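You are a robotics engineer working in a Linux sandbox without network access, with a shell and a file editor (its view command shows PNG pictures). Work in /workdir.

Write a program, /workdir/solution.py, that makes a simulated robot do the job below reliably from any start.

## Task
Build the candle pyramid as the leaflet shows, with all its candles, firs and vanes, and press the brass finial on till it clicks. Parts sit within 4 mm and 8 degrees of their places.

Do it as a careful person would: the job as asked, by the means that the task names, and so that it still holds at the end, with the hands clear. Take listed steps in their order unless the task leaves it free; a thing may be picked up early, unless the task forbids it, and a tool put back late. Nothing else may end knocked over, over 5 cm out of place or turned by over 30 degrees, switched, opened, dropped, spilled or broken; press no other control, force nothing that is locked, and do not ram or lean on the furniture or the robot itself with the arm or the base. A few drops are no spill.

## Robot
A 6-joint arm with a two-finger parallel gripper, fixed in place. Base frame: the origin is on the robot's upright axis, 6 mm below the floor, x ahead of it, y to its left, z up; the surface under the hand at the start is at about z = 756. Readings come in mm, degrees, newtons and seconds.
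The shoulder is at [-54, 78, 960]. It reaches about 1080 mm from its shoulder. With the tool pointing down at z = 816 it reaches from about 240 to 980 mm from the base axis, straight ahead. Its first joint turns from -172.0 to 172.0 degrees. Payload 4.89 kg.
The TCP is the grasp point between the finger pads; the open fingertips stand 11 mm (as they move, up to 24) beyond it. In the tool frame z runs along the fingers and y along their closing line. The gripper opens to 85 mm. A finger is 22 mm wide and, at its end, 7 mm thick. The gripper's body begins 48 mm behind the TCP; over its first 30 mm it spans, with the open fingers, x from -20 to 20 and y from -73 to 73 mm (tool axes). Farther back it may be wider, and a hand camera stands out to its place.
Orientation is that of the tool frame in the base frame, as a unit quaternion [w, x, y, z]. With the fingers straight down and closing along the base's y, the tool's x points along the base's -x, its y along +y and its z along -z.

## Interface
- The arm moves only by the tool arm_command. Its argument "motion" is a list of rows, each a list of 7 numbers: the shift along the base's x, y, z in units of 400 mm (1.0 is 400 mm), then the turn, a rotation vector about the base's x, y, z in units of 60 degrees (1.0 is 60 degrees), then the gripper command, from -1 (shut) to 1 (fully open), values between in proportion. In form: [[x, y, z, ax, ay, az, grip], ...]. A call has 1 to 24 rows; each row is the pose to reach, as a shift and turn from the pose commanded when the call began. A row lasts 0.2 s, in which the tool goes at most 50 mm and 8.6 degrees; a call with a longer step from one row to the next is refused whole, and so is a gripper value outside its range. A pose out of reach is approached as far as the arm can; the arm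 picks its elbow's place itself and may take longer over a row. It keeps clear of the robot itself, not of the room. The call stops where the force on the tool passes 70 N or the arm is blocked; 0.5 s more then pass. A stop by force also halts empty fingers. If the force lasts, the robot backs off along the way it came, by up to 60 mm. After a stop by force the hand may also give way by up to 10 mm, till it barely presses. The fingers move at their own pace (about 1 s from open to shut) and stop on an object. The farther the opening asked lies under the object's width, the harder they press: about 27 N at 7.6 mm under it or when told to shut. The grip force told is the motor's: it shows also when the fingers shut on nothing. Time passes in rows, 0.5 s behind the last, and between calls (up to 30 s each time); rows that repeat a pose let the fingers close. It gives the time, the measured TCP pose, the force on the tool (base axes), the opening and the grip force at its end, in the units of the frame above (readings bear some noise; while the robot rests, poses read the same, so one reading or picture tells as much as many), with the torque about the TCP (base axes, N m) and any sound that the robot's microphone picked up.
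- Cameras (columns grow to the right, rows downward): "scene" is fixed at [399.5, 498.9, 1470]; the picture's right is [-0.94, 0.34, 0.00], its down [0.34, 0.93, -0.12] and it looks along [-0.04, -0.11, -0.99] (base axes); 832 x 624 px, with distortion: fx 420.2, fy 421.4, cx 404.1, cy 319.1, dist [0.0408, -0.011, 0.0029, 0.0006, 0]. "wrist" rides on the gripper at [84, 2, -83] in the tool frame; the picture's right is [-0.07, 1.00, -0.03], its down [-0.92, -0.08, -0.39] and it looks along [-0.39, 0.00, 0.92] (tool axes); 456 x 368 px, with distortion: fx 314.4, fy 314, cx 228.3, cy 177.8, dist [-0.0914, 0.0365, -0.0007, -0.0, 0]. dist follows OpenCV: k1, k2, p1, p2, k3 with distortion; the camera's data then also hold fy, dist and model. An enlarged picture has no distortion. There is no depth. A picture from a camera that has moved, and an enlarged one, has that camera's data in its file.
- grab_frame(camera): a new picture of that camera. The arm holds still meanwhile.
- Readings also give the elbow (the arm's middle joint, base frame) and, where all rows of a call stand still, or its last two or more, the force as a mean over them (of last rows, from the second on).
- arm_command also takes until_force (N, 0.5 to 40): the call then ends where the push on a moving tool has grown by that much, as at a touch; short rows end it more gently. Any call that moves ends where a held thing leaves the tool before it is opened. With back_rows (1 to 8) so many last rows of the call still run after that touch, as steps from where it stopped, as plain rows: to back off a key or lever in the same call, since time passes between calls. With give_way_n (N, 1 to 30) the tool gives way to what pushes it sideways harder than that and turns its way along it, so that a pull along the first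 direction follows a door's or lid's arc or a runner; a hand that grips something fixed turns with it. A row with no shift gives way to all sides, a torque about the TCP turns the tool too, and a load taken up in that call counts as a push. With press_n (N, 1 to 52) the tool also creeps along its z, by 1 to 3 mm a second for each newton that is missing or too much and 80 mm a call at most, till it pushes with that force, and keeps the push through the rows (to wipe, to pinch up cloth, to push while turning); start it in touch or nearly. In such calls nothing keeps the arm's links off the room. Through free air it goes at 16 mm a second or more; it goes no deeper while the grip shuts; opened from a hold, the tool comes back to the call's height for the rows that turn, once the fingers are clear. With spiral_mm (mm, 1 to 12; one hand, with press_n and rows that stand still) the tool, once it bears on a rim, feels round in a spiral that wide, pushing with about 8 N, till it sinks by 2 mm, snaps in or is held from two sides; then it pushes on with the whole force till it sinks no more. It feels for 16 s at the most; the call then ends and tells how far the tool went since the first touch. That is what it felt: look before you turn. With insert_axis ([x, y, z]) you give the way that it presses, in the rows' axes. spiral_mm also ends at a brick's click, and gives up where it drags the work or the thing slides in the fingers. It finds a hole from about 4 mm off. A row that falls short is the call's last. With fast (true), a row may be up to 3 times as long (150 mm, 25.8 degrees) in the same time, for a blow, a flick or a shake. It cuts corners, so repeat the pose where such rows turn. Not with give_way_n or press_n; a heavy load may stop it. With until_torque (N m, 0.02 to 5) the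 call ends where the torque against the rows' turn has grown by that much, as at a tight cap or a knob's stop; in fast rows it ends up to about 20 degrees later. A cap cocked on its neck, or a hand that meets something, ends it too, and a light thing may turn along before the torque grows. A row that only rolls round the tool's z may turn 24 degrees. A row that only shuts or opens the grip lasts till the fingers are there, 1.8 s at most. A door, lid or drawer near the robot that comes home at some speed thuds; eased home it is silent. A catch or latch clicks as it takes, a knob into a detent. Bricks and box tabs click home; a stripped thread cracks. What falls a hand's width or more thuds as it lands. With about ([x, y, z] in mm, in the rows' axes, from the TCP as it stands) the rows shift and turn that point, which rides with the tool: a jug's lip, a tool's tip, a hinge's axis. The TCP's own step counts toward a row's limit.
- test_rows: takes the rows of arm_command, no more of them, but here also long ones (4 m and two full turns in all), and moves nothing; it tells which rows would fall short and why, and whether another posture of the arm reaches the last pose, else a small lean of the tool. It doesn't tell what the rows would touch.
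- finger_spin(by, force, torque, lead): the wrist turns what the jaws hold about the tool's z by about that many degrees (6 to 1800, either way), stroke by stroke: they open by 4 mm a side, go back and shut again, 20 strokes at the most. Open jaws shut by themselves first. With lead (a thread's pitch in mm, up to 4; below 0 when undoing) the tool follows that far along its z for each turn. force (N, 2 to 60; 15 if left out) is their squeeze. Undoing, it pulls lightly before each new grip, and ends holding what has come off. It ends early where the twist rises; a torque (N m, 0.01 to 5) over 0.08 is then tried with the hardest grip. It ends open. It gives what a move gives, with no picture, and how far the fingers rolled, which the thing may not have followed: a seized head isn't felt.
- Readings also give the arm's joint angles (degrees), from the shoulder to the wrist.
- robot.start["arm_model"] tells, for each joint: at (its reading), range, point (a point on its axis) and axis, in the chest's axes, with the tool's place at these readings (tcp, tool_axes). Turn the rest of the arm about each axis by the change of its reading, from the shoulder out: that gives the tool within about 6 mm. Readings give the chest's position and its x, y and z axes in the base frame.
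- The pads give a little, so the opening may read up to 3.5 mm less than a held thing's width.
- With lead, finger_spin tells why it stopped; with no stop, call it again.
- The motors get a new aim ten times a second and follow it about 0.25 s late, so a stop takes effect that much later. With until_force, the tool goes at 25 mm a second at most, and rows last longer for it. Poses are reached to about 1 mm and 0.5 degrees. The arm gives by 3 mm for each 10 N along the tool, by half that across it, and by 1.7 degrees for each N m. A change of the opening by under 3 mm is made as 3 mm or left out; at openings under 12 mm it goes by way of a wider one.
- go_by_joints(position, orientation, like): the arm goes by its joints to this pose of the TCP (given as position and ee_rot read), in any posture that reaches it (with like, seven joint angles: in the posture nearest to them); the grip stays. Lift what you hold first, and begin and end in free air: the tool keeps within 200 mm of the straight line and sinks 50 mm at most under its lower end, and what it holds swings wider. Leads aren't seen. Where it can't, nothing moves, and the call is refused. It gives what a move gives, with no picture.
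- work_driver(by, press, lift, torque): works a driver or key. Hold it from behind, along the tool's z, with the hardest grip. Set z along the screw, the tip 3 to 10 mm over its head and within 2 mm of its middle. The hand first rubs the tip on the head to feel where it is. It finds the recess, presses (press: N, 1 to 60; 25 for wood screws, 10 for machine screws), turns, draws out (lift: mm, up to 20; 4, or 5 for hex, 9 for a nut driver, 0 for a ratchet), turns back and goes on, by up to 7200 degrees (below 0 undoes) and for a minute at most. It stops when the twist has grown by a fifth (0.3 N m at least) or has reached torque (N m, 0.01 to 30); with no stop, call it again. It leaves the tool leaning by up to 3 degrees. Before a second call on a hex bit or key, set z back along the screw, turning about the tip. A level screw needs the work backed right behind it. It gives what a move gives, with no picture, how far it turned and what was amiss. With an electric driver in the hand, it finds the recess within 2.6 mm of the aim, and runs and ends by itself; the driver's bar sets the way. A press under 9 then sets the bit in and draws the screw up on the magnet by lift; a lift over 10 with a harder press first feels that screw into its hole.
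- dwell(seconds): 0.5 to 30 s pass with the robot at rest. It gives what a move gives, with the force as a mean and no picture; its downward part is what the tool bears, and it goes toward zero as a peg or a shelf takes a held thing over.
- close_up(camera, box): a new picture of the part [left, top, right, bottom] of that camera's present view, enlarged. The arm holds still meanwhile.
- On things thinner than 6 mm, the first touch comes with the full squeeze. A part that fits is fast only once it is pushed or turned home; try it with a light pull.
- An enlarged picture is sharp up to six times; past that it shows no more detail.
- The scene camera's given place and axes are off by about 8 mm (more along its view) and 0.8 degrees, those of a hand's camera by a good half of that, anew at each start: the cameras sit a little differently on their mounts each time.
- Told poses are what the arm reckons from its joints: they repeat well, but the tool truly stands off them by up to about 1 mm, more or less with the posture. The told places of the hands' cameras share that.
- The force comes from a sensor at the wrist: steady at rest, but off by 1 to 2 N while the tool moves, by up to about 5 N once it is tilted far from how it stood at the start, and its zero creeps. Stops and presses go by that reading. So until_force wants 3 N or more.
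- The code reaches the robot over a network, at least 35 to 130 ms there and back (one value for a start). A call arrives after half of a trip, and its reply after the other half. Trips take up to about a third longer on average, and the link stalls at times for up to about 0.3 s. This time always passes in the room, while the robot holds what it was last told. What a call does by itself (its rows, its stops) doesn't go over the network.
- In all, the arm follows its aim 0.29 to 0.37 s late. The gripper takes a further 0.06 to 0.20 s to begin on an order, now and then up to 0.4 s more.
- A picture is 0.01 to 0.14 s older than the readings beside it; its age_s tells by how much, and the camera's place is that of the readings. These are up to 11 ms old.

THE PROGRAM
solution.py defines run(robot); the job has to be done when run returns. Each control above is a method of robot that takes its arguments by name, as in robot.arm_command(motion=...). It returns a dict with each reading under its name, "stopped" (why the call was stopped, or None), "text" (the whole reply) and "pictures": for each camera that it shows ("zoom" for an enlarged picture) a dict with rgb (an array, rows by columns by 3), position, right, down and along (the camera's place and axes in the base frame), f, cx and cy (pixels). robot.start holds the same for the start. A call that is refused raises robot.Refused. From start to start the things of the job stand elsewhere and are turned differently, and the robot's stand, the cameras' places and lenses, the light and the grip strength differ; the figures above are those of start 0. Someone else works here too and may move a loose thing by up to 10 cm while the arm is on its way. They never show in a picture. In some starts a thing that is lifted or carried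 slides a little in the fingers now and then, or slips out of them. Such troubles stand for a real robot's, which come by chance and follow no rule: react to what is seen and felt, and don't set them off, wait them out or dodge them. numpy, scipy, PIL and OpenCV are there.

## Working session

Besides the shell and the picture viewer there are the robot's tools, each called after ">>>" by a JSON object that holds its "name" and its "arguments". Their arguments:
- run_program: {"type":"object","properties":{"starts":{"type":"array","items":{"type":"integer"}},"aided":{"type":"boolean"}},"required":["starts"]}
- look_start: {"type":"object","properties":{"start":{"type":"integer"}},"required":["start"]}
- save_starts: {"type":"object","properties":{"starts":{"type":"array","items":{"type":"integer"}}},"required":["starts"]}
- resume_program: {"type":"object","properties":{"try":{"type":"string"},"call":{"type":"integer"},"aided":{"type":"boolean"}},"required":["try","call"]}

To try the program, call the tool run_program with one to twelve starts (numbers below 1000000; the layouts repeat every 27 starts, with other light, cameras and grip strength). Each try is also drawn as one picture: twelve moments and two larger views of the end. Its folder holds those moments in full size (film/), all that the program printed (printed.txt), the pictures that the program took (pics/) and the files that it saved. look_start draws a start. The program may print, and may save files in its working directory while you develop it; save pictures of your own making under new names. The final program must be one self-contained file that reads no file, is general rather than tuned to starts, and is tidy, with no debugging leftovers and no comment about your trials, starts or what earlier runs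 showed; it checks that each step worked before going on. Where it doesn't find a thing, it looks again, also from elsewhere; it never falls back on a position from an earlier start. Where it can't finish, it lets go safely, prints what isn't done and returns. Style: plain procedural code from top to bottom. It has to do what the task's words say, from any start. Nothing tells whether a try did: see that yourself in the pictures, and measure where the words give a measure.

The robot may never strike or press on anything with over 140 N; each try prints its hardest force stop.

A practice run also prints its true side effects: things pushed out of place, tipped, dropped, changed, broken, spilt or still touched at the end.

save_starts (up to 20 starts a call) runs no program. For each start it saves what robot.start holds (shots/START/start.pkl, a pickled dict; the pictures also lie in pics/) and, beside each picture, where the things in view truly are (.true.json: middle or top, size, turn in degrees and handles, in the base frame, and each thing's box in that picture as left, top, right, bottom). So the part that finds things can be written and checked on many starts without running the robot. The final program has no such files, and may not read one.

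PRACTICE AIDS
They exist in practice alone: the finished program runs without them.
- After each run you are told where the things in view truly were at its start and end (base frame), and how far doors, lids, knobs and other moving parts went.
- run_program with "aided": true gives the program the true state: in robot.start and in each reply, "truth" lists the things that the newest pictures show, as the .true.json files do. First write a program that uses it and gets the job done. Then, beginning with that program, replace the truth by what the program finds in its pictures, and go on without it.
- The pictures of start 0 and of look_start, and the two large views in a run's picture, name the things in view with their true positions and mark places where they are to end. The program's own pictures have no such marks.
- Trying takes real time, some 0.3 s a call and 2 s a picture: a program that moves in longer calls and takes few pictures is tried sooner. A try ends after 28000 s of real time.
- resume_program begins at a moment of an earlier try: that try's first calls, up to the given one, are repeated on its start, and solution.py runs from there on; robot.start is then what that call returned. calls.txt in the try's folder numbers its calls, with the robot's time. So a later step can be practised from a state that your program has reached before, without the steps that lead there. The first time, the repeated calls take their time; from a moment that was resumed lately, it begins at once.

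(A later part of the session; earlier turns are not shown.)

```bash
cd /workdir && cat src/10_basics.py src/20_shapes.py src/30_robot.py
```

```text
"""Builds the candle pyramid: finds every part with the hand camera, plans a grasp, fits it and checks it."""
import functools
import itertools

import cv2
import numpy as np
from scipy.optimize import least_squares
from scipy.spatial import ConvexHull, cKDTree
from scipy.spatial.transform import Rotation

# Lengths are in mm and angles in degrees. A pose is a 4 x 4 matrix.
X, Y, Z = np.eye(3)
S = {}  # what is known of the robot and the work


# ---------------------------------------------------------------- poses

def shift(x=0.0, y=0.0, z=0.0):
    pose = np.eye(4)
    pose[:3, 3] = x, y, z
    return pose


def turn(vector):
    pose = np.eye(4)
    pose[:3, :3] = cv2.Rodrigues(np.radians(vector))[0]
    return pose


def inv(pose):
    return np.linalg.inv(pose)


def carry(pose, points):
    return np.asarray(points) @ pose[:3, :3].T + pose[:3, 3]


def norm(vectors):
    return np.sqrt((np.asarray(vectors) ** 2).sum(-1))


def unit(vectors):
    return vectors / np.maximum(norm(vectors), 1e-9)[..., None]


def wrap(angle, period=360):
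    return (angle + period / 2) % period - period / 2


def bearing(vector):
    return np.degrees(np.arctan2(vector[1], vector[0]))


def angle_between(a, b):
    return np.degrees(np.arccos(np.clip((unit(a) * unit(b)).sum(-1), -1, 1)))


def turn_between(a, b):
    return Rotation.from_matrix(b[:3, :3] @ a[:3, :3].T).as_rotvec(degrees=True)


def turn_about(point, vector):
    return shift(*point) @ turn(vector) @ shift(*-np.asarray(point))


def level(pose):
    """The pose with the same place and heading, stood upright."""
    return shift(*pose[:3, 3]) @ turn(Z * bearing(pose[:3, 0]))


def between(a, b, share):
    return shift(*(b[:3, 3] - a[:3, 3]) * share) @ turn_about(a[:3, 3], turn_between(a, b) * share) @ a


def line(a, b, step=45.0):
    """Poses from a (left out) straight to b, no farther apart than one row may go."""
    count = int(max(1, np.ceil(norm(b[:3, 3] - a[:3, 3]) / step), np.ceil(norm(turn_between(a, b)) / 8)))
    return [between(a, b, row / count) for row in range(1, count + 1)]


# ---------------------------------------------------------------- the arm's geometry

def read_arm(start):
    model = start["arm_model"]
    point, axis = np.array(model["point"]), np.array(model["axis"])
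    S["shoulder"] = point[0] + start["chest position"]
    S["offset"] = (point[5] - point[0]) @ axis[1]
    S["upper"], S["fore"] = norm(np.cross(point[[3, 4]] - point[[1, 3]], axis[1]))
    S["wrist"] = abs((point[6] - point[5]) @ axis[5])
    S["hand"] = (np.array(model["tcp"]) - point[5]) @ axis[6]
    S["limits"] = np.delete(model["range"], 2, axis=0)


def posture(poses):
    """Joint angles for tool poses (elbow up), the stretch that the arm has to spare, and the wrist's axes."""
    poses = np.asarray(poses).reshape(-1, 4, 4)
    x, z = poses[:, :3, 0], poses[:, :3, 2]
    centre = poses[:, :3, 3] - S["hand"] * z - S["shoulder"]
    pan = np.arctan2(centre[:, 1], centre[:, 0]) - np.arcsin(np.minimum(1, S["offset"] / norm(centre[:, :2])))
    ahead = np.c_[np.cos(pan), np.sin(pan), 0 * pan]
    side = np.cross(Z, ahead)
    link = unit(np.cross(side, z))
    joint = centre + S["wrist"] * link
    out, up = (joint * ahead).sum(1), joint[:, 2]
    span, a, b = np.hypot(out, up), S["upper"], S["fore"]
    elbow = np.arccos(np.clip((span ** 2 - a * a - b * b) / (2 * a * b), -1, 1))
    lift = np.arctan2(out, up) - np.arctan2(b * np.sin(elbow), a + b * np.cos(elbow))
    bend = lift + elbow - np.arctan2(link[:, 2], -(link * ahead).sum(1))
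    swing = np.arccos(np.clip((side * z).sum(1), -1, 1))
    roll = np.arctan2((np.cross(link, x) * z).sum(1), (link * x).sum(1))
    return np.degrees(np.c_[pan, lift, elbow, bend, swing, roll]), a + b - span, side, link


def pose_at(joints):
    pan, lift, elbow, bend, swing, roll = joints
    return (shift(*S["shoulder"]) @ turn(Z * pan) @ turn(Y * lift) @ shift(0, S["offset"], S["upper"])
            @ turn(Y * elbow) @ shift(z=S["fore"]) @ turn(-Y * bend) @ shift(x=S["wrist"])
            @ turn(X * (90 - swing)) @ turn(Y * 180) @ turn(Z * roll) @ shift(z=S["hand"]))


def reachable(poses, spare=1.0):
    joints, stretch, _, _ = posture(poses)
    inside = ((joints > S["limits"][:, 0] + 2) & (joints < S["limits"][:, 1] - 2)).all(1)
    unfolded = (joints[:, 2] < 152) & (joints[:, 1] > -40) & (abs(joints[:, 4] - 90) < 65)
    return inside & unfolded & (stretch >= spare)


def drawn_in(pose, spare):
    """The pose, moved level toward the robot as far as it takes to leave that much stretch to spare."""
    for _ in range(12):
        short = spare - posture(pose)[1][0]
        if short < 0.02:
            break
        pose = shift(*unit((S["shoulder"] - pose[:3, 3])[:2]) * short) @ pose
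    return pose


def sweep(a, b):
    """Poses from a (left out) to b with all joints turning evenly."""
    first, last = posture([a, b])[0]
    fine = np.array([pose_at(first + (last - first) * t) for t in np.linspace(0, 1, 13)])
    pace = max(max(norm(q[:3, 3] - p[:3, 3]) / 45, norm(turn_between(p, q)) / 7.8) for p, q in zip(fine, fine[1:]))
    count = max(1, int(np.ceil(12 * pace)))
    return [pose_at(first + (last - first) * t) for t in np.arange(1, count) / count] + [b]


# ---------------------------------------------------------------- shapes

def circle(radius, x=0.0, y=0.0):
    angles = np.radians(np.arange(0, 360, 7.5))
    return np.c_[np.cos(angles), np.sin(angles)] * radius + [x, y]


def oblong(x0, x1, y0, y1):
    return np.array([[x0, y0], [x1, y0], [x1, y1], [x0, y1]], float)


def rounded(length, width, radius):
    corners = oblong(length / 2 - radius, radius - length / 2, width / 2 - radius, radius - width / 2)
    return np.vstack([np.roll(circle(radius, *corner), -12 * k, 0)[:13:2] for k, corner in enumerate(corners)])


def ring(outline, z):
    return np.c_[outline, np.full(len(outline), z)]


def prism(outline, bottom, top):
    """A solid is a stack of rings."""
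    return np.array([ring(outline, bottom), ring(outline, top)])


def lathe(profile, x=0.0, y=0.0):
    return np.array([ring(circle(radius, x, y), z) for radius, z in profile])


def spread(starts, ends, step):
    """Points spread evenly over line segments, the segment of each and the length that it stands for."""
    counts = np.ceil(norm(ends - starts) / step).astype(int)
    which = np.repeat(np.arange(len(starts)), counts)
    share = (np.arange(len(which)) - (counts.cumsum() - counts)[which] + 0.5) / counts[which]
    return starts[which] + (ends - starts)[which] * share[:, None], which, norm(ends - starts)[which] / counts[which]


def solid_edges(rings):
    """All edges of a solid: their ends and the normals of the two faces that meet there."""
    onward = np.roll(rings, -1, 1)
    walls = unit(np.cross((onward - rings)[:-1], np.diff(rings, axis=0)))
    lid = np.broadcast_to(unit(np.cross(rings[0], onward[0]).sum(0)), rings[:1].shape)
    faces = np.vstack([-lid, walls, lid])
    return np.vstack([np.stack([rings, onward, faces[:-1], faces[1:]], 2).reshape(-1, 4, 3),
                      np.stack([rings[:-1], rings[1:], walls, np.roll(walls, 1, 1)], 2).swapaxes(0, 1).reshape(-1, 4, 3)])


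def make_shape(solids, holes=(), scale=1.0, step=1.0):
    """Edge points to fit to pictures, convex pieces that hide things, and skin points to keep clear of."""
    solids = [solid * scale for solid in solids]
    edges = [solid_edges(solid) for solid in solids]
    plain = sum(map(len, edges))
    for rim in holes:
        onward = np.roll(rim, -1, 0)
        facing_out = np.broadcast_to(unit(np.cross(rim, onward).sum(0)), rim.shape)
        edges.append(np.stack([rim * scale, onward * scale, facing_out, facing_out], 1))
    edges = np.vstack(edges)
    points, which, lengths = spread(edges[:, 0], edges[:, 1], step)
    planes, skin = [], []
    for solid in solids:
        solid = solid[:, ::3 if solid.shape[1] == 48 and np.ptp(solid[..., 0]) < 40 else 1]
        for pair in zip(solid, solid[1:]):
            if norm(pair[0].mean(0) - pair[1].mean(0)) > 1.6:
                planes.append(np.unique(ConvexHull(np.vstack(pair)).equations.round(4), axis=0))
        closed = np.vstack([0 * solid[:1] + solid[0].mean(0), solid, 0 * solid[:1] + solid[-1].mean(0)])
        for low, high in zip(closed, closed[1:]):
            for share in np.linspace(0, 1, 2 + int(norm(high - low).max() / (2 * step))):
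                hoop = low + (high - low) * share
                skin += [hoop, spread(hoop, np.roll(hoop, -1, 0), 2 * step)[0]]
    skin = np.vstack(skin)
    skin = skin[np.unique(np.floor(skin / (3 * step)), axis=0, return_index=True)[1]]
    corners = np.vstack([solid.reshape(-1, 3) for solid in solids])
    corners = corners[ConvexHull(corners).vertices]
    middle = (corners.min(0) + corners.max(0)) / 2
    return {"points": points, "lengths": lengths, "along": unit(edges[:, 1] - edges[:, 0])[which],
            "faces": edges[which, 2:], "sharp": (angle_between(edges[:, 2], edges[:, 3]) > 35)[which],
            "rim": which >= plain, "planes": np.vstack(planes), "pieces": np.cumsum([0, *map(len, planes[:-1])]),
            "skin": skin, "corners": corners, "middle": middle, "radius": norm(corners - middle).max()}


# The kit at its full size; the base tells the size of the one on the table.
CUPS = [(94, 48), (-94, 48), (94, -48), (-94, -48)]
POSTS = [(68, 0), (-68, 0)]
FIR_SEATS = [turn(Z * angle) @ shift(35, 0, 8) for angle in (0, 120, 240)]
VANE_SEATS = [turn(Z * angle) @ shift(23, 0, 16) for angle in (0, 180, 60, 240, 120, 300)]
RACKS = {"vane rack": (290, 36, 15), "fir rack": (140, 26, 7.6), "candle rack": (171, 28, 15.3),
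         "pillar rack": (150, 28, 14)}
PILLAR = [(4.3, 0), (5.5, 1.5), (5.5, 15), (9.5, 15), (9.5, 29), (5.9, 33), (8.5, 39), (5.9, 44.5), (9, 53)]
PROFILES = {
    "cup": [(16, 0), (16, 0.6), (9.8, 0.6), (9.8, 14.1)],
    "pin": [(12.7, 0), (12.7, 3), (3, 3), (3, 13.6), (1.8, 15)],
    "candle": [(5.5, 0), (7, 1.5), (7, 69.6), (3, 74.1), (0.7, 74.1), (0.7, 81.1)],
    "turntable": [(50, 0), (50, 8), (10.5, 8), (10.5, 34)],
    "fir": [(1.7, 0), (3, 1.3), (3, 7), (11.5, 7), (11.5, 19), (6.5, 28), (9.5, 28), (4, 40), (6.8, 40), (0.6, 55)],
    "shaft": [(3.5, 0), (5, 1.5), (5, 47.6), (7.5, 50), (7.5, 70), (5, 72), (5, 115), (3, 115), (3, 142), (2.2, 143)],
    "pillar": PILLAR + [(radius, 130 - z) for radius, z in PILLAR[::-1]],
    "hub": [(31.8, 0), (31.8, 16)],
    "finial": [(9, 0), (9, 23.9), (3.9, 29.1), (0.6, 36)],
}
BLADE = [(20.9, 8), (82.6, 20), (88.1, 16.9), (93.8, 2.2)]
ROUND = ("candle", "fir", "shaft", "pillar", "finial")
LYING = dict.fromkeys(ROUND, 90) | {"fir": 103}  # how far a round part is tipped when it lies
VANE_ROLL = -30  # how a loose vane comes to rest about its length
# Colours as log(red / green) and log(blue / green): the palest and the deepest shade, and the tolerance.
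COLOURS = {"red": ((1.4, 0), (2.2, 0.3), 0.55), "green": ((-0.5, -0.45), (-0.8, -0.7), 0.3),
           "white": ((0, 0), (0.02, -0.04), 0.12), "orange": ((0.37, -0.38), (0.72, -0.72), 0.22),
           "pale": ((0.05, -0.24), (0.2, -0.52), 0.15), "honey": ((0.15, -0.42), (0.6, -0.85), 0.22),
           "brass": ((0.2, -0.85), (0.45, -2), 0.4), "brown": ((0.28, -0.22), (0.5, -0.42), 0.2),
           "blue": ((-0.06, 0.1), (-0.3, 0.4), 0.12)}
PAINT = {"candle": "red", "fir": "green", "turntable": "white", "shaft": "honey", "vane": "pale", "finial": "brass",
         "leaflet": "white", **dict.fromkeys(RACKS, "brown"),
         **dict.fromkeys(("base", "pillar", "crossbar", "hub"), "orange")}
FAINT = {"finial": 0.6, "fir": 0.8, "pillar": 0.8}  # the share of their edges that show
STEPS = {"candle": 4, "turntable": 1, "fir": 3, "shaft": 1, "pillar": 2, "crossbar": 1, "hub": 1, "vane": 6, "finial": 1}
PERIOD = {"turntable": 120, "hub": 60, "crossbar": 180, **dict.fromkeys(RACKS, 180)}
MAT, MAT_BORDER, MAT_THICKNESS, BASE_THICKNESS = (359, 164), 7, 8, 18


def kit_solids():
    """For each kind of thing, its solids and the rims of its holes."""
    square = ring(oblong(-1, 1, -1, 1) * 3.33, 0)
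    hub_holes = [ring(circle(3.35), 16)] + [carry(seat, square) for seat in VANE_SEATS]
    kit = {kind: ([lathe(PROFILES[kind])], []) for kind in ("candle", "fir", "shaft", "pillar")}
    kit["base"] = ([prism(rounded(229.6, 137.8, 16), -17, 0), lathe(PROFILES["pin"])]
                   + [lathe(PROFILES["cup"], *cup) for cup in CUPS],
                   [ring(circle(5.8, *post), 0) for post in POSTS] + [ring(circle(7.3, *cup), 14.1) for cup in CUPS])
    kit["turntable"] = ([lathe(PROFILES["turntable"])],
                        [ring(circle(5.15), 34)] + [carry(seat, ring(circle(3.25), 0)) for seat in FIR_SEATS])
    kit["crossbar"] = ([prism(rounded(167.7, 25.8, 11.7), 0, 12)],
                       [ring(circle(5.2), 12)] + [ring(circle(5.7, *post), 12) for post in POSTS])
    kit["hub"] = ([lathe(PROFILES["hub"])], hub_holes)
    kit["vane"] = ([prism(oblong(-4.2, 30.4, -5.9, 5.9), 0, 10), prism(oblong(-3, 3, -3, 3), -10.4, 0),
                    carry(shift(z=5) @ turn(X * 27.5), prism([(x, -y) for x, y in BLADE] + BLADE[::-1], -1, 1))], [])
    kit["finial"] = ([lathe(PROFILES["finial"])], [ring(circle(3.3), 0)[::-1]])
    for kind, (length, width, height) in RACKS.items():
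        kit[kind] = ([prism(rounded(length, width, 4), 0, height)], [])
    return kit


def make_shapes(scale):
    S["scale"] = scale
    S["shapes"] = {kind: make_shape(solids, holes, scale) for kind, (solids, holes) in kit_solids().items()}
    S["shapes"]["leaflet"] = make_shape([prism(oblong(-202, 202, 0, 290), -3, 0)], step=3)


@functools.cache
def surface(kind):
    """Points close together all over a part."""
    return make_shape(*kit_solids()[kind], S["scale"], 0.3)["skin"]


def fingertip(width):
    """How far the fingertips stand beyond the TCP at this opening."""
    return np.sqrt(57.15 ** 2 - (width / 2 - 6) ** 2) - 33.15


def finger_boxes(width):
    """Pad, its support and the links of the finger on the tool's +y side, each as its low and its high corner."""
    y, z = width / 2, fingertip(width)
    return np.array([[(-11, y, z - 37.5), (11, y + 7, z)], [(-7.5, y + 7, z - 40), (7.5, y + 13.5, z - 6.5)],
                     [(-14, y + 1, z - 60), (14, y + 25, z - 37)], [(-19, y + 1, -95), (19, y + 42, z - 43)]])


@functools.cache
def hand_shape(width):
    boxes = [prism(oblong(low[0] - 1, high[0] + 1, low[1] - 0.6, high[1] + 1), low[2], high[2] + 1)
             for low, high in finger_boxes(width)]
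    return make_shape(boxes + [carry(turn(Z * 180), box) for box in boxes], step=20)


def new_thing(kind, pose):
    return {"kind": kind, "pose": pose, "shape": S["shapes"][kind], "built": False}


def middle_of(thing):
    return carry(thing["pose"], thing["shape"]["middle"])


def corners_of(thing):
    return carry(thing["pose"], thing["shape"]["corners"])


def others(*left_out):
    return [thing for thing in S["things"] if all(thing is not one for one in left_out)]


def depth_in(thing, points):
    """How deep the points lie inside the thing; outside it this is negative."""
    shape = thing["shape"]
    heights = carry(inv(thing["pose"]), points) @ shape["planes"][:, :3].T + shape["planes"][:, 3]
    return -np.maximum.reduceat(heights, shape["pieces"], 1).min(1)


# ---------------------------------------------------------------- moving and taking pictures

class Mishap(Exception):
    """A step did not go as planned."""


def note(reply):
    """Keeps the readings of a reply."""
    tool = shift(*reply["position"])
    tool[:3, :3] = Rotation.from_quat(np.roll(reply["ee_rot"], -1)).as_matrix()
    S.update(tool=tool, width=reply["grip_width"], force=np.array(reply.get("mean force", reply["force"])))
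    S["clicked"] |= any(sound in reply.get("heard", "") for sound in ("snap", "click"))
    if S["held"]:
        S["held"]["pose"] = tool @ S["held"]["in hand"]
    return reply


def move(path, rest=1, touching=False, **options):
    """Moves the tool through the poses. The reply's "stopped" says why, if it did not get to the end.

    Rows count from the pose last commanded, the aim. In free air the aim is drawn toward the measured pose.
    """
    path = list(path) + [path[-1]] * rest
    for part in np.array_split(np.array(path), -(-len(path) // 24)):
        rows = [[*(pose[:3, 3] - S["aim"][:3, 3]) / 400, *turn_between(S["aim"], pose) / 60, S["grip"] / 42.5 - 1]
                for pose in part]
        try:
            reply = note(S["robot"].arm_command(motion=np.round(rows, 7).tolist(), **options))
        except S["robot"].Refused as refusal:
            raise Mishap(f"a move was refused ({refusal})") from refusal
        if "out of reach" in reply["text"]:
            reply["stopped"] = reply["stopped"] or "out of reach"
        log_reply(reply, options, part[-1], touching)  #DEV
        S["aim"] = between(part[-1], S["tool"], 1 if reply["stopped"] else 0 if touching else 0.3)
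        if S["held"] and S["width"] < S["grip"] + 1.5:
            raise Mishap(f"a {forget(S['held'])} slipped out of the fingers")
        if reply["stopped"]:
            break
    return reply


def set_grip(opening, rest=1):
    S["grip"] = float(np.clip(opening, 0, 85))
    move([S["aim"]], rest, touching=True)


def creep(goal, step, force):
    """Moves straight to the pose in short rows. Tells whether it touched something on the way."""
    return bool(move(line(S["aim"], goal, step), 1, until_force=force)["stopped"])


def camera_pose(picture):
    pose = shift(*picture["position"])
    pose[:3, :3] = Rotation.from_matrix(np.c_[picture["right"], picture["down"], picture["along"]]).as_matrix()
    return pose


def snap(points=None, margin=0.0, camera="wrist"):
    """A picture without distortion, enlarged to show the points and a margin (mm) round them."""
    lens = S["lenses"][camera]
    size = np.array(lens["rgb"].shape[1::-1], float)
    low, high, depth = 0 * size, size, 330
    if points is not None:
        local = carry(inv(S["tool"] @ S["mount"]), points)
        depth = np.maximum(local[:, 2:], 30)
        flat = np.clip(local[:, :2] / depth, -1.2, 1.2)
        spots = flat * (1 + lens["dist"][0] * norm(flat)[:, None] ** 2) * lens["f"] + [lens["cx"], lens["cy"]]
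        pad = margin * lens["f"] / depth
        low, high = np.clip((spots - pad).min(0), 0, size), np.clip((spots + pad).max(0), 0, size)
        half = size * max(((high - low) / size).max(), 1 / 6) / 2
        middle = np.clip((low + high) / 2, half, size - half)
        low, high = middle - half, middle + half
    picture = S["robot"].close_up(camera=camera, box=[int(round(k)) for k in (*low, *high)])["pictures"]["zoom"]
    view = {"rgb": picture["rgb"], "f": picture["f"], "centre": np.array([picture["cx"], picture["cy"]]),
            "eye": camera_pose(picture), "distance": np.mean(depth)}
    if camera == "wrist":
        tool = view["eye"] @ inv(S["told mount"])
        view.update(tool=tool, eye=tool @ S["mount"], width=S["width"])
    return view


def project(view, points):
    local = carry(inv(view["eye"]), points)
    return local[..., :2] / np.maximum(local[..., 2:], 1) * view["f"] + view["centre"], local[..., 2]


def in_picture(view, spots, border=3):
    return ((spots > border) & (spots < np.array(view["rgb"].shape[1::-1]) - 1 - border)).all(-1)


def sample(image, spots):
    """The image's values at an array of pixel places with two leading axes."""
    return cv2.remap(image, spots.astype(np.float32), None, cv2.INTER_LINEAR, borderMode=cv2.BORDER_REPLICATE)


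def pointing_down(yaw):
    return turn(Z * yaw) @ turn(Y * 180)


def viewpoint(target, distance, yaw, lean=(0, 0), aside=0.0):
    """A tool pose from which the hand camera has the target in its free upper middle; it leans out where need be."""
    ray = S["mount"][:3, :3] @ unit(np.array([aside, -0.12, 1]))
    upright = pointing_down(yaw) @ turn([*lean, 0])
    sight = upright[:3, :3] @ ray
    eye = target - sight * distance
    for _ in range(30):
        wanted = unit(target - eye)
        tool = turn(unit(np.cross(sight, wanted)) * angle_between(sight, wanted)) @ upright
        tool[:3, 3] = eye - carry(tool, S["mount"][:3, 3])
        short = 20 - posture(tool)[1][0]
        if short < 2:
            break
        eye = eye + unit((S["shoulder"] - eye) * [1, 1, 0]) * short * 0.6
    return tool
```

```bash
cd /workdir && cat src/35_clear.py src/40_fit.py src/45_search.py
```

```text
# ---------------------------------------------------------------- keeping clear

@functools.cache
def hand_boxes(width):
    """Boxes round the +y half of the hand: finger, palm, body, plug, the camera and its strut."""
    x, _, z = S["mount"][:3, 3]
    body = [[(-a, 0, -160), (a, b, -89)] for a, b in ((38, 19), (31, 31), (19, 38))]
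    return np.vstack([finger_boxes(width), body, [[(-20, 0, -95), (20, 32, -48)], [(-59, 0, -127), (0, 18, -81)],
                                                  [(x - 17, 0, z - 36), (x + 28, 20, z + 7)],
                                                  [(0, 0, z - 55), (x + 10, 14, z - 8)]]])


@functools.cache
def hand_corners(width):
    corners = np.array([corner for box in hand_boxes(width) for corner in itertools.product(*box.T)])
    return np.vstack([corners, corners * [1, -1, 1]])


def beyond_mat(points):
    """How far outside the mat's edge the points lie; over the mat this is negative."""
    return (abs(carry(inv(S["ground"]), points)[..., :2]) - np.array(MAT) * S["scale"]).max(-1)


def over_ground(points):
    return points[..., 2] - S["ground"][2, 3] + MAT_THICKNESS * S["scale"] * (beyond_mat(points) > 2)


def obstacles(*left_out):
    """Points on all known things and on the mat's edge."""
    rim = ring(oblong(-1, 1, -1, 1) * MAT * S["scale"], 0)
    return np.vstack([carry(S["ground"], spread(rim, np.roll(rim, -1, 0), 3)[0])]
                     + [carry(thing["pose"], thing["shape"]["skin"]) for thing in others(*left_out)])


def gap(tool, width, points, enough=12.0):
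    """The least distance from the hand to the points, up to what is enough."""
    boxes, local = hand_boxes(round(width)), carry(inv(tool), points)
    local[:, 1] = abs(local[:, 1])
    near = local[((local > boxes[:, 0].min(0) - enough) & (local < boxes[:, 1].max(0) + enough)).all(1)]
    near = near[(near[:, 2] < enough - 70) | (abs(near[:, 0]) < 20 + enough), None]
    return norm(near - np.clip(near, boxes[:, 0], boxes[:, 1])).min(initial=enough)


def arm_gap(tool, points):
    """The least distance from the wrist and the forearm to the points."""
    (joints,), _, (side,), (link,) = posture(tool)
    wrist = carry(tool, -Z * S["hand"])
    elbow = S["shoulder"] + carry(turn(Z * joints[0]) @ turn(Y * joints[1]), Z * S["upper"])
    chain = np.array([carry(tool, -Z * 180), wrist, wrist + S["wrist"] * link, wrist + S["wrist"] * link - 127 * side, elbow])
    offsets, ways = points[points[:, 2] > chain[:, 2].min() - 90, None] - chain[:-1], np.diff(chain, axis=0)
    shares = np.clip((offsets * ways).sum(-1) / norm(ways) ** 2, 0, 1)
    return norm(offsets - shares[..., None] * ways).min(initial=90) - 55


def way_out(tool):
    """The steepest way up on which what is between the open fingers does not meet them."""
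    return unit(Z - tool[2, 1] * tool[:3, 1])


def climb(pose, height, way=Z):
    """Poses from this one upward; they draw in where the arm would not reach."""
    spare = min(8.0, posture(pose)[1][0])
    return [drawn_in(shift(*way * rise) @ pose, spare) for rise in np.linspace(0, height, 1 + int(np.ceil(height / 28)))]


def load():
    """Points on what is held, in the tool's frame."""
    return carry(S["held"]["in hand"], S["held"]["shape"]["skin"][::7]) if S["held"] else np.zeros((1, 3))


def is_clear(tool, tree, room=12.0):
    """Whether the hand, the arm and what is held keep that far from the tree's points."""
    return (gap(tool, S["width"], tree.data, room) >= room and arm_gap(tool, tree.data) >= room
            and tree.query(carry(tool, load()), distance_upper_bound=room)[0].min() >= room)


def route(goal):
    """A path up, over and down to the goal that keeps the hand, the arm and what is held off all known things."""
    if not S["things"]:
        return sweep(S["aim"], goal)
    hull, tree = np.vstack([hand_corners(round(S["width"])), load()]), cKDTree(obstacles(S["held"]))
    floor = max([S["ground"][2, 3] + 20] + [corners_of(thing)[:, 2].max() for thing in loose(*STEPS) if not S["held"]])
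    for height in floor + np.arange(10, 300, 15):
        up, down = (climb(end, max(0, height - carry(end, hull)[:, 2].min())) for end in (S["aim"], goal))
        over = sweep(up[-1], down[-1])
        if all(is_clear(pose, tree) for a, b in zip(up[-1:] + over, over) for pose in line(a, b, 20)):
            return up[1:] + up[1:][-1:] + over + down[1:][-1:] + down[-2::-1]
    return None


def travel(goal):
    """Goes to the pose by a clear route and tells whether it got there."""
    path = route(goal) if reachable(goal)[0] else None
    return bool(path) and not move(path)["stopped"]


def travel_to_first(goals, room):
    """Goes to the first of the poses that is in reach and has that much room round it. Tells whether it did."""
    tree = cKDTree(obstacles(S["held"]))
    for goal in goals:
        if reachable(goal)[0] and is_clear(goal, tree, room):
            return travel(goal)
    return False


# ---------------------------------------------------------------- fitting shapes to pictures

ONE = np.float32(100)  # large maps are kept as whole numbers, in which this stands for 1


def hidden(view, points, things):
    """Which of the points the things or the fingers hide from the camera."""
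    eye = view["eye"][:3, 3]
    covered = np.zeros(len(points), bool)
    sights = unit(points - eye)
    for thing in [*things, {"pose": view["tool"], "shape": hand_shape(round(view["width"] * 2) / 2)}]:
        shape, offset = thing["shape"], middle_of(thing) - eye
        near = ~covered & (offset @ offset - (sights @ offset) ** 2 < shape["radius"] ** 2)
        if near.any():
            planes = (shape["planes"] @ inv(thing["pose"])).astype(np.float32)
            here = points[near].astype(np.float32) @ planes[:, :3].T + (planes[:, 3] + np.float32(0.15))
            rise = (eye - points[near]).astype(np.float32) @ planes[:, :3].T
            crossing = -here / np.where(rise == 0, np.float32(1e-9), rise)
            enters = np.maximum.reduceat(np.where(rise < 0, crossing, 0), shape["pieces"], 1)
            leaves = np.minimum.reduceat(np.where(rise >= 0, crossing, 1), shape["pieces"], 1)
            covered[near] = (enters < leaves).any(1)
    return covered


def visible_edges(view, thing, around, most=260):
    """Indices of the thing's edge points that show in the picture, and how surely each shows."""
    shape = thing["shape"]
    to_eye = carry(inv(thing["pose"]), view["eye"][:3, 3]) - shape["points"]
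    front = np.einsum("ijk,ik->ij", shape["faces"], to_eye) > 0
    outline = front[:, 0] != front[:, 1]
    chosen = np.flatnonzero(outline | front[:, 0] & (shape["sharp"] | shape["rim"]))
    spots, depth = project(view, carry(thing["pose"], shape["points"][chosen]))
    seen = in_picture(view, spots) & (depth > 20)
    chosen, depth = chosen[seen], depth[seen]
    pixels = shape["lengths"][chosen] * norm(np.cross(shape["along"][chosen], unit(to_eye[chosen]))) * view["f"] / depth
    chosen = chosen[np.diff(np.floor(np.r_[0, pixels.cumsum()] / max(2.0, pixels.sum() / most))) > 0]
    chosen = chosen[~hidden(view, carry(thing["pose"], shape["points"][chosen]), [thing, *around])]
    return chosen, np.where(outline | shape["rim"], 1.0, 0.5)[chosen]


def slopes(view):
    """The picture's brightness, and the slopes of it and of two colour differences to the right and downward."""
    if "slopes" not in view:
        mix = np.float32([[0.33, 0.34, 0.33], [0.9, -0.9, 0], [0.4, 0.4, -0.8]])
        image = cv2.GaussianBlur(view["rgb"].astype(np.float32) @ mix.T, (0, 0), 0.6 if view["f"] < 600 else 1.0)
        view["slopes"] = (np.uint8(image[..., 0]),
                          *(np.int16(cv2.Sobel(image, -1, *way, scale=ONE / 8)) for way in ((1, 0), (0, 1))))
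    return view["slopes"]


def find_edges(view, points, along, reach):
    """For each edge point, the clearest picture edges beside it: their offsets (mm) along a normal and their clarity."""
    brightness, right, down = slopes(view)
    spots, depth = project(view, points)
    normal = unit(np.cross(points - view["eye"][:3, 3], along))
    across = (normal @ view["eye"][:3, :3])[:, :2]
    pixel = depth * norm(across) / view["f"]
    across = unit(across).astype(np.float32)[:, None]
    span = int(np.clip(reach / np.median(pixel), 3, 70)) + 1
    steps = np.arange(-span, span + 1)
    places = spots[:, None] + steps[:, None] * across
    gx, gy = sample(right, places) / ONE, sample(down, places) / ONE
    slope = norm(gx * across[..., :1] + gy * across[..., 1:])
    sideways = norm(gy * across[..., :1] - gx * across[..., 1:])
    before, at, after = slope[:, :-2], slope[:, 1:-1], slope[:, 2:]
    strength = np.maximum(at - 1.5 * sideways[:, 1:-1], 0) * (at > before) * (at >= after)
    strength /= 1.5 + 0.03 * sample(brightness, places[:, span - 3:span + 4:2]).mean(1, keepdims=True)
    offsets = (steps[1:-1] + np.clip((after - before) / 2 / np.maximum(2 * at - before - after, 1e-6), -1, 1))
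    best = np.argsort(-strength, 1)[:, :5]
    strength = np.take_along_axis(strength, best, 1)
    return normal, np.take_along_axis(offsets, best, 1) * pixel[:, None], strength ** 2 / (1 + strength ** 2), pixel


def gather_edges(thing, views, edges, reach):
    rows = []
    for view, (chosen, trust) in zip(views, edges):
        if len(chosen) > 5:
            points = carry(thing["pose"], thing["shape"]["points"][chosen])
            along = thing["shape"]["along"][chosen] @ thing["pose"][:3, :3].T
            rows.append((points, trust / max(1, len(chosen) / 60), *find_edges(view, points, along, reach)))
    return [np.concatenate(column) for column in zip(*rows)]


def fit(thing, views, slack=(5, 5, 5, 8, 8, 8), reach=3.0, frame=None, around=(), growth=0.0):
    """A copy of the thing, moved so that its edges lie on those in the pictures.

    slack says how far it may be off along and about the axes of the frame; growth does so for its size.
    The copy's "support" is the share of its visible edges that were found.
    """
    frame = shift(*middle_of(thing)) if frame is None else frame
    stiffness = 1 / np.maximum(np.r_[slack[:3], np.radians(slack[3:]), growth], 1e-6) ** 2
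    start, found, change = thing["pose"], dict(thing, support=0.0, shown=0.0), np.zeros(7)
    reaches = [r for r in reach / 1.7 ** np.arange(6) if r > 0.6] + [0.5, 0.5]
    for stage, tolerance in enumerate(reaches):
        if stage % 2 == 0:
            edges = [visible_edges(view, found, around) for view in views]
        columns = gather_edges(found, views, edges, 1.6 * tolerance)
        if not columns:
            return dict(thing, support=0.0, shown=0.0)
        points, trust, normal, offsets, clarity, pixel = columns
        local, normal = carry(inv(frame), points) - change[:3], normal @ frame[:3, :3]
        jacobian = np.c_[normal, np.cross(local, normal), (local * normal).sum(1)]
        width, step, rows = np.hypot(0.6 * tolerance, 0.7 * pixel)[:, None], np.zeros(7), np.arange(len(points))
        for _ in range(4):
            merit = clarity / (1 + ((offsets - (jacobian @ step)[:, None]) / width) ** 2 / 2) ** 2
            best = merit.argmax(1)
            weight = trust * merit[rows, best] / (0.3 ** 2 + (0.7 * pixel) ** 2)
            step = np.linalg.solve(jacobian.T * weight @ jacobian + np.diag(stiffness),
                                   jacobian.T * weight @ offsets[rows, best] - stiffness * change)
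        change += step
        moved = shift(*change[:3]) @ turn(np.degrees(change[3:6])) @ np.diag([*[1 + change[6]] * 3, 1])
        found.update(pose=frame @ moved @ inv(frame) @ start, shown=trust.sum(),
                     support=trust @ merit[rows, best] / trust.sum())
    return found


def calibrate(views):
    """Finds how the hand camera truly sits from points that several pictures share, and returns those points."""
    sift = cv2.SIFT_create(1500, contrastThreshold=0.01, enable_precise_upscale=True)
    rays, marks = [], []
    for view in views:
        keys, descriptions = sift.detectAndCompute(cv2.cvtColor(view["rgb"], cv2.COLOR_RGB2GRAY), None)
        rays.append(ring((np.reshape([key.pt for key in keys], (-1, 2)) - view["centre"]) / view["f"], 1))
        marks.append(descriptions)
    pairs, sights = [], []
    for i, j in itertools.combinations([k for k in range(len(views)) if len(rays[k]) > 10], 2):
        matches = [a for a, b in cv2.BFMatcher().knnMatch(marks[i], marks[j], k=2) if a.distance < 0.7 * b.distance]
        for match in sorted(matches, key=lambda m: m.distance)[:200]:
            pairs.append((i, j))
            sights.append((rays[i][match.queryIdx], rays[j][match.trainIdx]))
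    pairs, sights, tools = np.array(pairs), unit(np.array(sights)), np.array([view["tool"] for view in views])

    def mount(change):
        return S["told mount"] @ shift(*change[:3]) @ turn(change[3:] / 6)

    def meet(change):
        eyes = (tools @ mount(change))[pairs]
        a, b = np.einsum("npij,npj->pni", eyes[..., :3, :3], sights)
        gap, normal = eyes[:, 1, :3, 3] - eyes[:, 0, :3, 3], np.cross(a, b)
        miss = 400 * (normal * gap).sum(1) / np.maximum(np.hypot(norm(np.cross(gap, a)), norm(np.cross(gap, b))), 1)
        distance = (np.cross(gap, b) * normal).sum(1) / np.maximum(norm(normal), 1e-6) ** 2
        return miss, eyes[:, 0, :3, 3] + a * distance[:, None], norm(normal)

    change = np.zeros(6)
    for limit, spread_px in ((20, 3), (4, 0.7), (1.2, 0.3)):
        miss, points, parallax = meet(change)
        good = (abs(miss) < limit) & (abs(points[:, 2] - TABLE_HEIGHT - 80) < 140) & (parallax > 0.15)
        pairs, sights = pairs[good], sights[good]
        change = least_squares(lambda c: np.r_[meet(c)[0], c / 30], change, loss="cauchy", f_scale=spread_px).x
    S["mount"] = mount(change)
    for view in views:
        view["eye"] = view["tool"] @ S["mount"]
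    return meet(change)[1]


# ---------------------------------------------------------------- searching pictures for things

CELL = 2.5
LEVELS = np.r_[-8:44:4, 44:165:8]  # heights over the mat at which the pictures are laid on one another


def likeness(view, colour):
    """How well each pixel matches one of the kit's colours, from 0 to 1. Brass must also outshine what is round it."""
    if colour not in view:
        pale, deep, tolerance = map(np.float32, COLOURS[colour])
        logs = np.log(view["rgb"] + np.float32(6))
        offset = logs[..., [0, 2]] - logs[..., 1:2] - pale
        share = np.clip(offset @ (deep - pale) / ((deep - pale) @ (deep - pale)), 0, 1)
        match = 1 / (1 + (norm(offset - share[..., None] * (deep - pale)) / tolerance) ** 4)
        if colour == "brass":
            yellow, shrink = cv2.subtract(view["rgb"][..., 1], view["rgb"][..., 2]), view["distance"] / view["f"] / 2.2
            usual = cv2.medianBlur(cv2.resize(yellow, None, fx=shrink, fy=shrink, interpolation=cv2.INTER_AREA), 21)
            match *= np.clip((np.float32(yellow) - cv2.resize(usual, yellow.shape[::-1])) / 35, 0, 1)
        view[colour] = np.uint8(255 * match)
    return view[colour] / np.float32(255)


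def clues(view):
    """Per pixel: whether it is free of the fingers, its edges by their doubled compass angle, and its colour matches."""
    brightness, gx, gy = slopes(view)
    gx, gy = gx / ONE, gy / ONE
    cos2, sin2 = (gx * gx - gy * gy).sum(-1), 2 * (gx * gy).sum(-1)
    angle, slope = np.arctan2(sin2, cos2) / 2, np.hypot(cos2, sin2) ** 0.5
    across = np.stack([np.cos(angle), np.sin(angle)], -1)
    spots = np.stack(np.indices(angle.shape, np.float32)[::-1], -1)
    crest = (slope >= sample(slope, spots + across)) & (slope >= sample(slope, spots - across))
    strength = (slope * crest / (2.5 + 0.04 * cv2.blur(np.float32(brightness), (5, 5)))) ** 3
    normal = np.float32(np.dstack([across, -((spots - view["centre"]) * across).sum(-1) / view["f"]]))
    normal = normal @ np.float32(inv(S["ground"]) @ view["eye"])[:3, :3].T
    compass = 2 * np.arctan2(normal[..., 1], normal[..., 0])
    blur = 1.6 * view["f"] / 330
    edges = np.dstack([np.cos(compass), np.sin(compass)]) * (strength / (1 + strength))[..., None]
    free = np.ones(angle.shape, np.uint8)
    for (low, high), side in itertools.product(finger_boxes(view["width"]), (1, -1)):
        corners = np.array(list(itertools.product(*zip(low - 1.5, high + 1.5)))) * [1, side, 1]
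        cv2.fillConvexPoly(free, cv2.convexHull(project(view, carry(view["tool"], corners))[0].astype(np.int32)), 0)
    layers = [free, cv2.GaussianBlur(edges, (0, 0), blur) * 2.3 * blur, *(likeness(view, colour) for colour in COLOURS)]
    return np.dstack([np.int16(np.round(layer * ONE)) for layer in layers]) * free[..., None]


def stack_clues(views, low, high, levels=LEVELS):
    """The mean of all pictures' clues for each level and each cell of a patch of the ground."""
    size = np.ceil((np.array(high) - low) / CELL).astype(int)
    total = np.zeros((len(levels), size[1], size[0], 3 + len(COLOURS)), np.int16)
    for view in views:
        lens = np.array([[view["f"], 0, view["centre"][0]], [0, view["f"], view["centre"][1]], [0, 0, 1]])
        picture = clues(view)
        for layer, z in zip(total, levels):
            to_picture = lens @ (inv(view["eye"]) @ S["ground"] @ shift(*low, z))[:3, [0, 1, 3]] * [CELL, CELL, 1]
            layer += cv2.warpPerspective(picture, to_picture, size, flags=cv2.INTER_LINEAR | cv2.WARP_INVERSE_MAP)
    for layer in total:
        layer[:] = np.round(layer / (layer[..., :1] / ONE + 0.2))
    cells = np.stack(np.indices(size[::-1])[::-1], -1) * CELL + low
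    return {"clues": total, "levels": np.array(levels), "cells": cells, "frame": S["ground"]}


def clue_maps(stack, colour):
    """The two maps of edges and the map of one colour, for all levels."""
    return [stack["clues"][..., channel] / ONE for channel in (1, 2, 3 + list(COLOURS).index(colour))]


def correlate(stack, maps, points, weights):
    """For each cell, the weighted sum of one clue's maps at the points, were their origin in that cell."""
    rows, columns = maps.shape[1:]
    total = np.zeros((rows, columns), np.float32)
    levels = abs(points[:, 2:] - stack["levels"]).argmin(1)
    for (x, y), k, weight in zip(np.round(points[:, :2] / CELL).astype(int), levels, np.float32(weights)):
        total[max(0, -y):rows - max(0, y), max(0, -x):columns - max(0, x)] += (
            maps[k, max(0, y):rows + min(0, y), max(0, x):columns + min(0, x)] * weight)
    return total


def scan(stack, kind, rests, allowed, count, yaws):
    """The likeliest poses of a kind of thing that rests in one of the given ways in the allowed cells."""
    shape, (cosines, sines, paint) = S["shapes"][kind], clue_maps(stack, PAINT[kind])
    best, which, poses = np.zeros(allowed.shape, np.float32), np.zeros(allowed.shape, int), []
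    skin = shape["skin"][np.linspace(0, len(shape["skin"]) - 1, 29).astype(int)]
    for rest in rests:
        upward = shape["faces"] @ rest[2, :3] > 0.05
        chosen = np.flatnonzero((upward[:, 0] != upward[:, 1]) | upward[:, 0] & (shape["sharp"] | shape["rim"]))
        lengths = (shape["lengths"] * (1 + shape["rim"]))[chosen].cumsum()
        chosen = chosen[np.searchsorted(lengths, np.arange(0.5, 47) / 47 * lengths[-1])]
        for yaw in yaws if kind not in ROUND or rest[2, 2] < 0.99 else [0]:
            pose = turn(Z * yaw) @ shift(*-carry(rest, shape["middle"])[:2]) @ rest
            points = carry(pose, shape["points"][chosen])
            compass = 2 * np.radians(bearing(pose[:3, :3] @ shape["along"][chosen].T) + 90)
            edges = correlate(stack, cosines, points, np.cos(compass)) + correlate(stack, sines, points, np.sin(compass))
            colour = correlate(stack, paint, carry(pose, skin), np.ones(len(skin)))
            score = (edges / len(points) + 0.1) * (colour / len(skin) + 0.1)
            which[score > best] = len(poses)
            best = np.maximum(best, score)
            poses.append(pose)
    best *= allowed
    peaks = sorted(zip(*np.nonzero((best == cv2.dilate(best, np.ones((7, 7)))) & (best > 0.04))), key=lambda at: -best[at])
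    return [(best[at], stack["frame"] @ shift(*stack["cells"][at]) @ poses[which[at]]) for at in peaks[:count]]


def resting(kind, rotation):
    """The pose, so turned, in which the thing just touches the plane z = 0."""
    return shift(z=-carry(rotation, S["shapes"][kind]["corners"])[:, 2].min()) @ rotation


def lying_vane(roll):
    poses = [resting("vane", turn(Y * pitch) @ turn(X * roll)) for pitch in range(-15, 16)]
    return min(poses, key=lambda pose: carry(pose, [35, 0, 5])[2])


def rest_groups(kind):
    """The ways in which a kind of thing may rest, in groups from the usual to the rare."""
    if kind == "vane":
        return [[resting(kind, turn(Y * 3))], [lying_vane(roll) for roll in range(-90, 91, 22)],
                [lying_vane(roll) for roll in range(110, 251, 28)]]
    if kind in ROUND:
        tilts = [[0], [90, 103], [75, 60, 45, 25, 120]]
        return [[resting(kind, turn(Y * tilt)) for tilt in group] for group in tilts]
    leaning = [turn(Y * (7 if kind == "crossbar" else 14)) @ turn(Z * spin) for spin in
               {"crossbar": (0,), "hub": (0, 30), "turntable": (0, 40, 80)}[kind]]
    over = {"crossbar": turn(X * 90), "hub": turn(Y * 90), "turntable": turn(Y * 147)}[kind]
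    return [[np.eye(4)], [resting(kind, rotation) for rotation in leaning], [resting(kind, over)]]


def judge(thing, views, around):
    """Gives a fitted thing its merit, from 0 to 1, by its edges and its colour."""
    skin = thing["shape"]["skin"]
    points = carry(thing["pose"], skin[np.linspace(0, len(skin) - 1, 97).astype(int)])
    matches = [0.0]
    for view in views:
        spots = project(view, points)[0]
        seen = in_picture(view, spots)
        seen[seen] = ~hidden(view, points[seen], around)
        if seen.any():
            matches += list(sample(likeness(view, PAINT[thing["kind"]]), spots[None, seen])[0])
    edges = thing["support"] / FAINT.get(thing["kind"], 1) * min(1, thing["shown"] / 20)
    in_use = thing["built"] or S["held"] is not None
    return dict(thing, merit=edges * np.clip(np.mean(matches) / 0.6, 0.75 * in_use, 1))


def overlap(a, b):
    if norm(middle_of(a) - middle_of(b)) > a["shape"]["radius"] + b["shape"]["radius"]:
        return False
    same = a["kind"] == b["kind"]
    return (depth_in(b, carry(a["pose"], a["shape"]["skin"][::3])) > (-3 if same else -0.5)).mean() > 0.33


def has_room(thing, around):
    """Whether a thing can be where it is thought to: neither in the ground nor in one of the things round it."""
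    return over_ground(corners_of(thing)).min() > -12 and not any(overlap(thing, other) for other in around)


def accept(guesses, enough, sure=0.55):
    """Takes the best guesses for what is missing. One that is not sure has to stand a closer look first."""
    for guess in sorted(guesses, key=lambda one: -one["merit"]):
        if guess["merit"] > enough and missing(guess["kind"]) and has_room(guess, S["things"]):
            if guess["merit"] > sure or measure(guess, facing(middle_of(guess))):
                S["things"].append(guess)
                continue
            for twin in guesses:
                if norm(middle_of(twin) - middle_of(guess)) < 8 and abs(twin["pose"][:3, 2] @ guess["pose"][:3, 2]) > 0.9:
                    twin["merit"] *= twin["kind"] != guess["kind"]


def search(kinds, views, low, high):
    """Adds to the known things those that are missing, as far as the pictures show them on this patch of ground."""
    stack = stack_clues(views, low, high)
    cells = carry(S["ground"], np.dstack([stack["cells"], np.zeros(stack["cells"].shape[:2])]))
    edge, on_base = beyond_mat(cells), (abs(carry(inv(S["base"]["pose"]), cells)[..., :2]) < [115, 70]).all(-1)
    on_table = edge > -25
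    for leaflet in loose("leaflet"):
        on_table &= (abs(carry(inv(level(leaflet["pose"])), cells)[..., :2] - [0, 200]) > 195).any(-1)
    floors = [(0, edge < 25), (-MAT_THICKNESS, on_table), (BASE_THICKNESS, on_base)]
    leads, guesses = {}, []
    for rarity, enough in enumerate((0.55, 0.33, 0.24)):
        for kind in filter(missing, kinds):
            period = PERIOD.get(kind, 360) if rarity == 0 else 360
            yaws = np.arange(0, period, np.clip(200 // S["shapes"][kind]["radius"], 2, 10))
            scans = [found for height, allowed in floors if allowed.any() for found in scan(
                stack, kind, shift(z=height * S["scale"]) @ rest_groups(kind)[rarity], allowed, 12 + 3 * missing(kind), yaws)]
            leads[kind, rarity] = [new_thing(kind, pose) for _, pose in sorted(scans, key=lambda found: -found[0])]
        for (kind, _), waiting in leads.items():
            fresh = [thing for thing in waiting if missing(kind) and has_room(thing, S["things"])]
            guesses += [judge(fit(thing, views, (5, 5, 4, 10, 10, 10), around=S["things"]), views, S["things"])
                        for thing in fresh[:2 * missing(kind) + 2]]
            waiting[:] = fresh[2 * missing(kind) + 2:]
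        accept(guesses, enough)


def missing(kind):
    return STEPS.get(kind, 1) - sum(thing["kind"] == kind for thing in S["things"])
```

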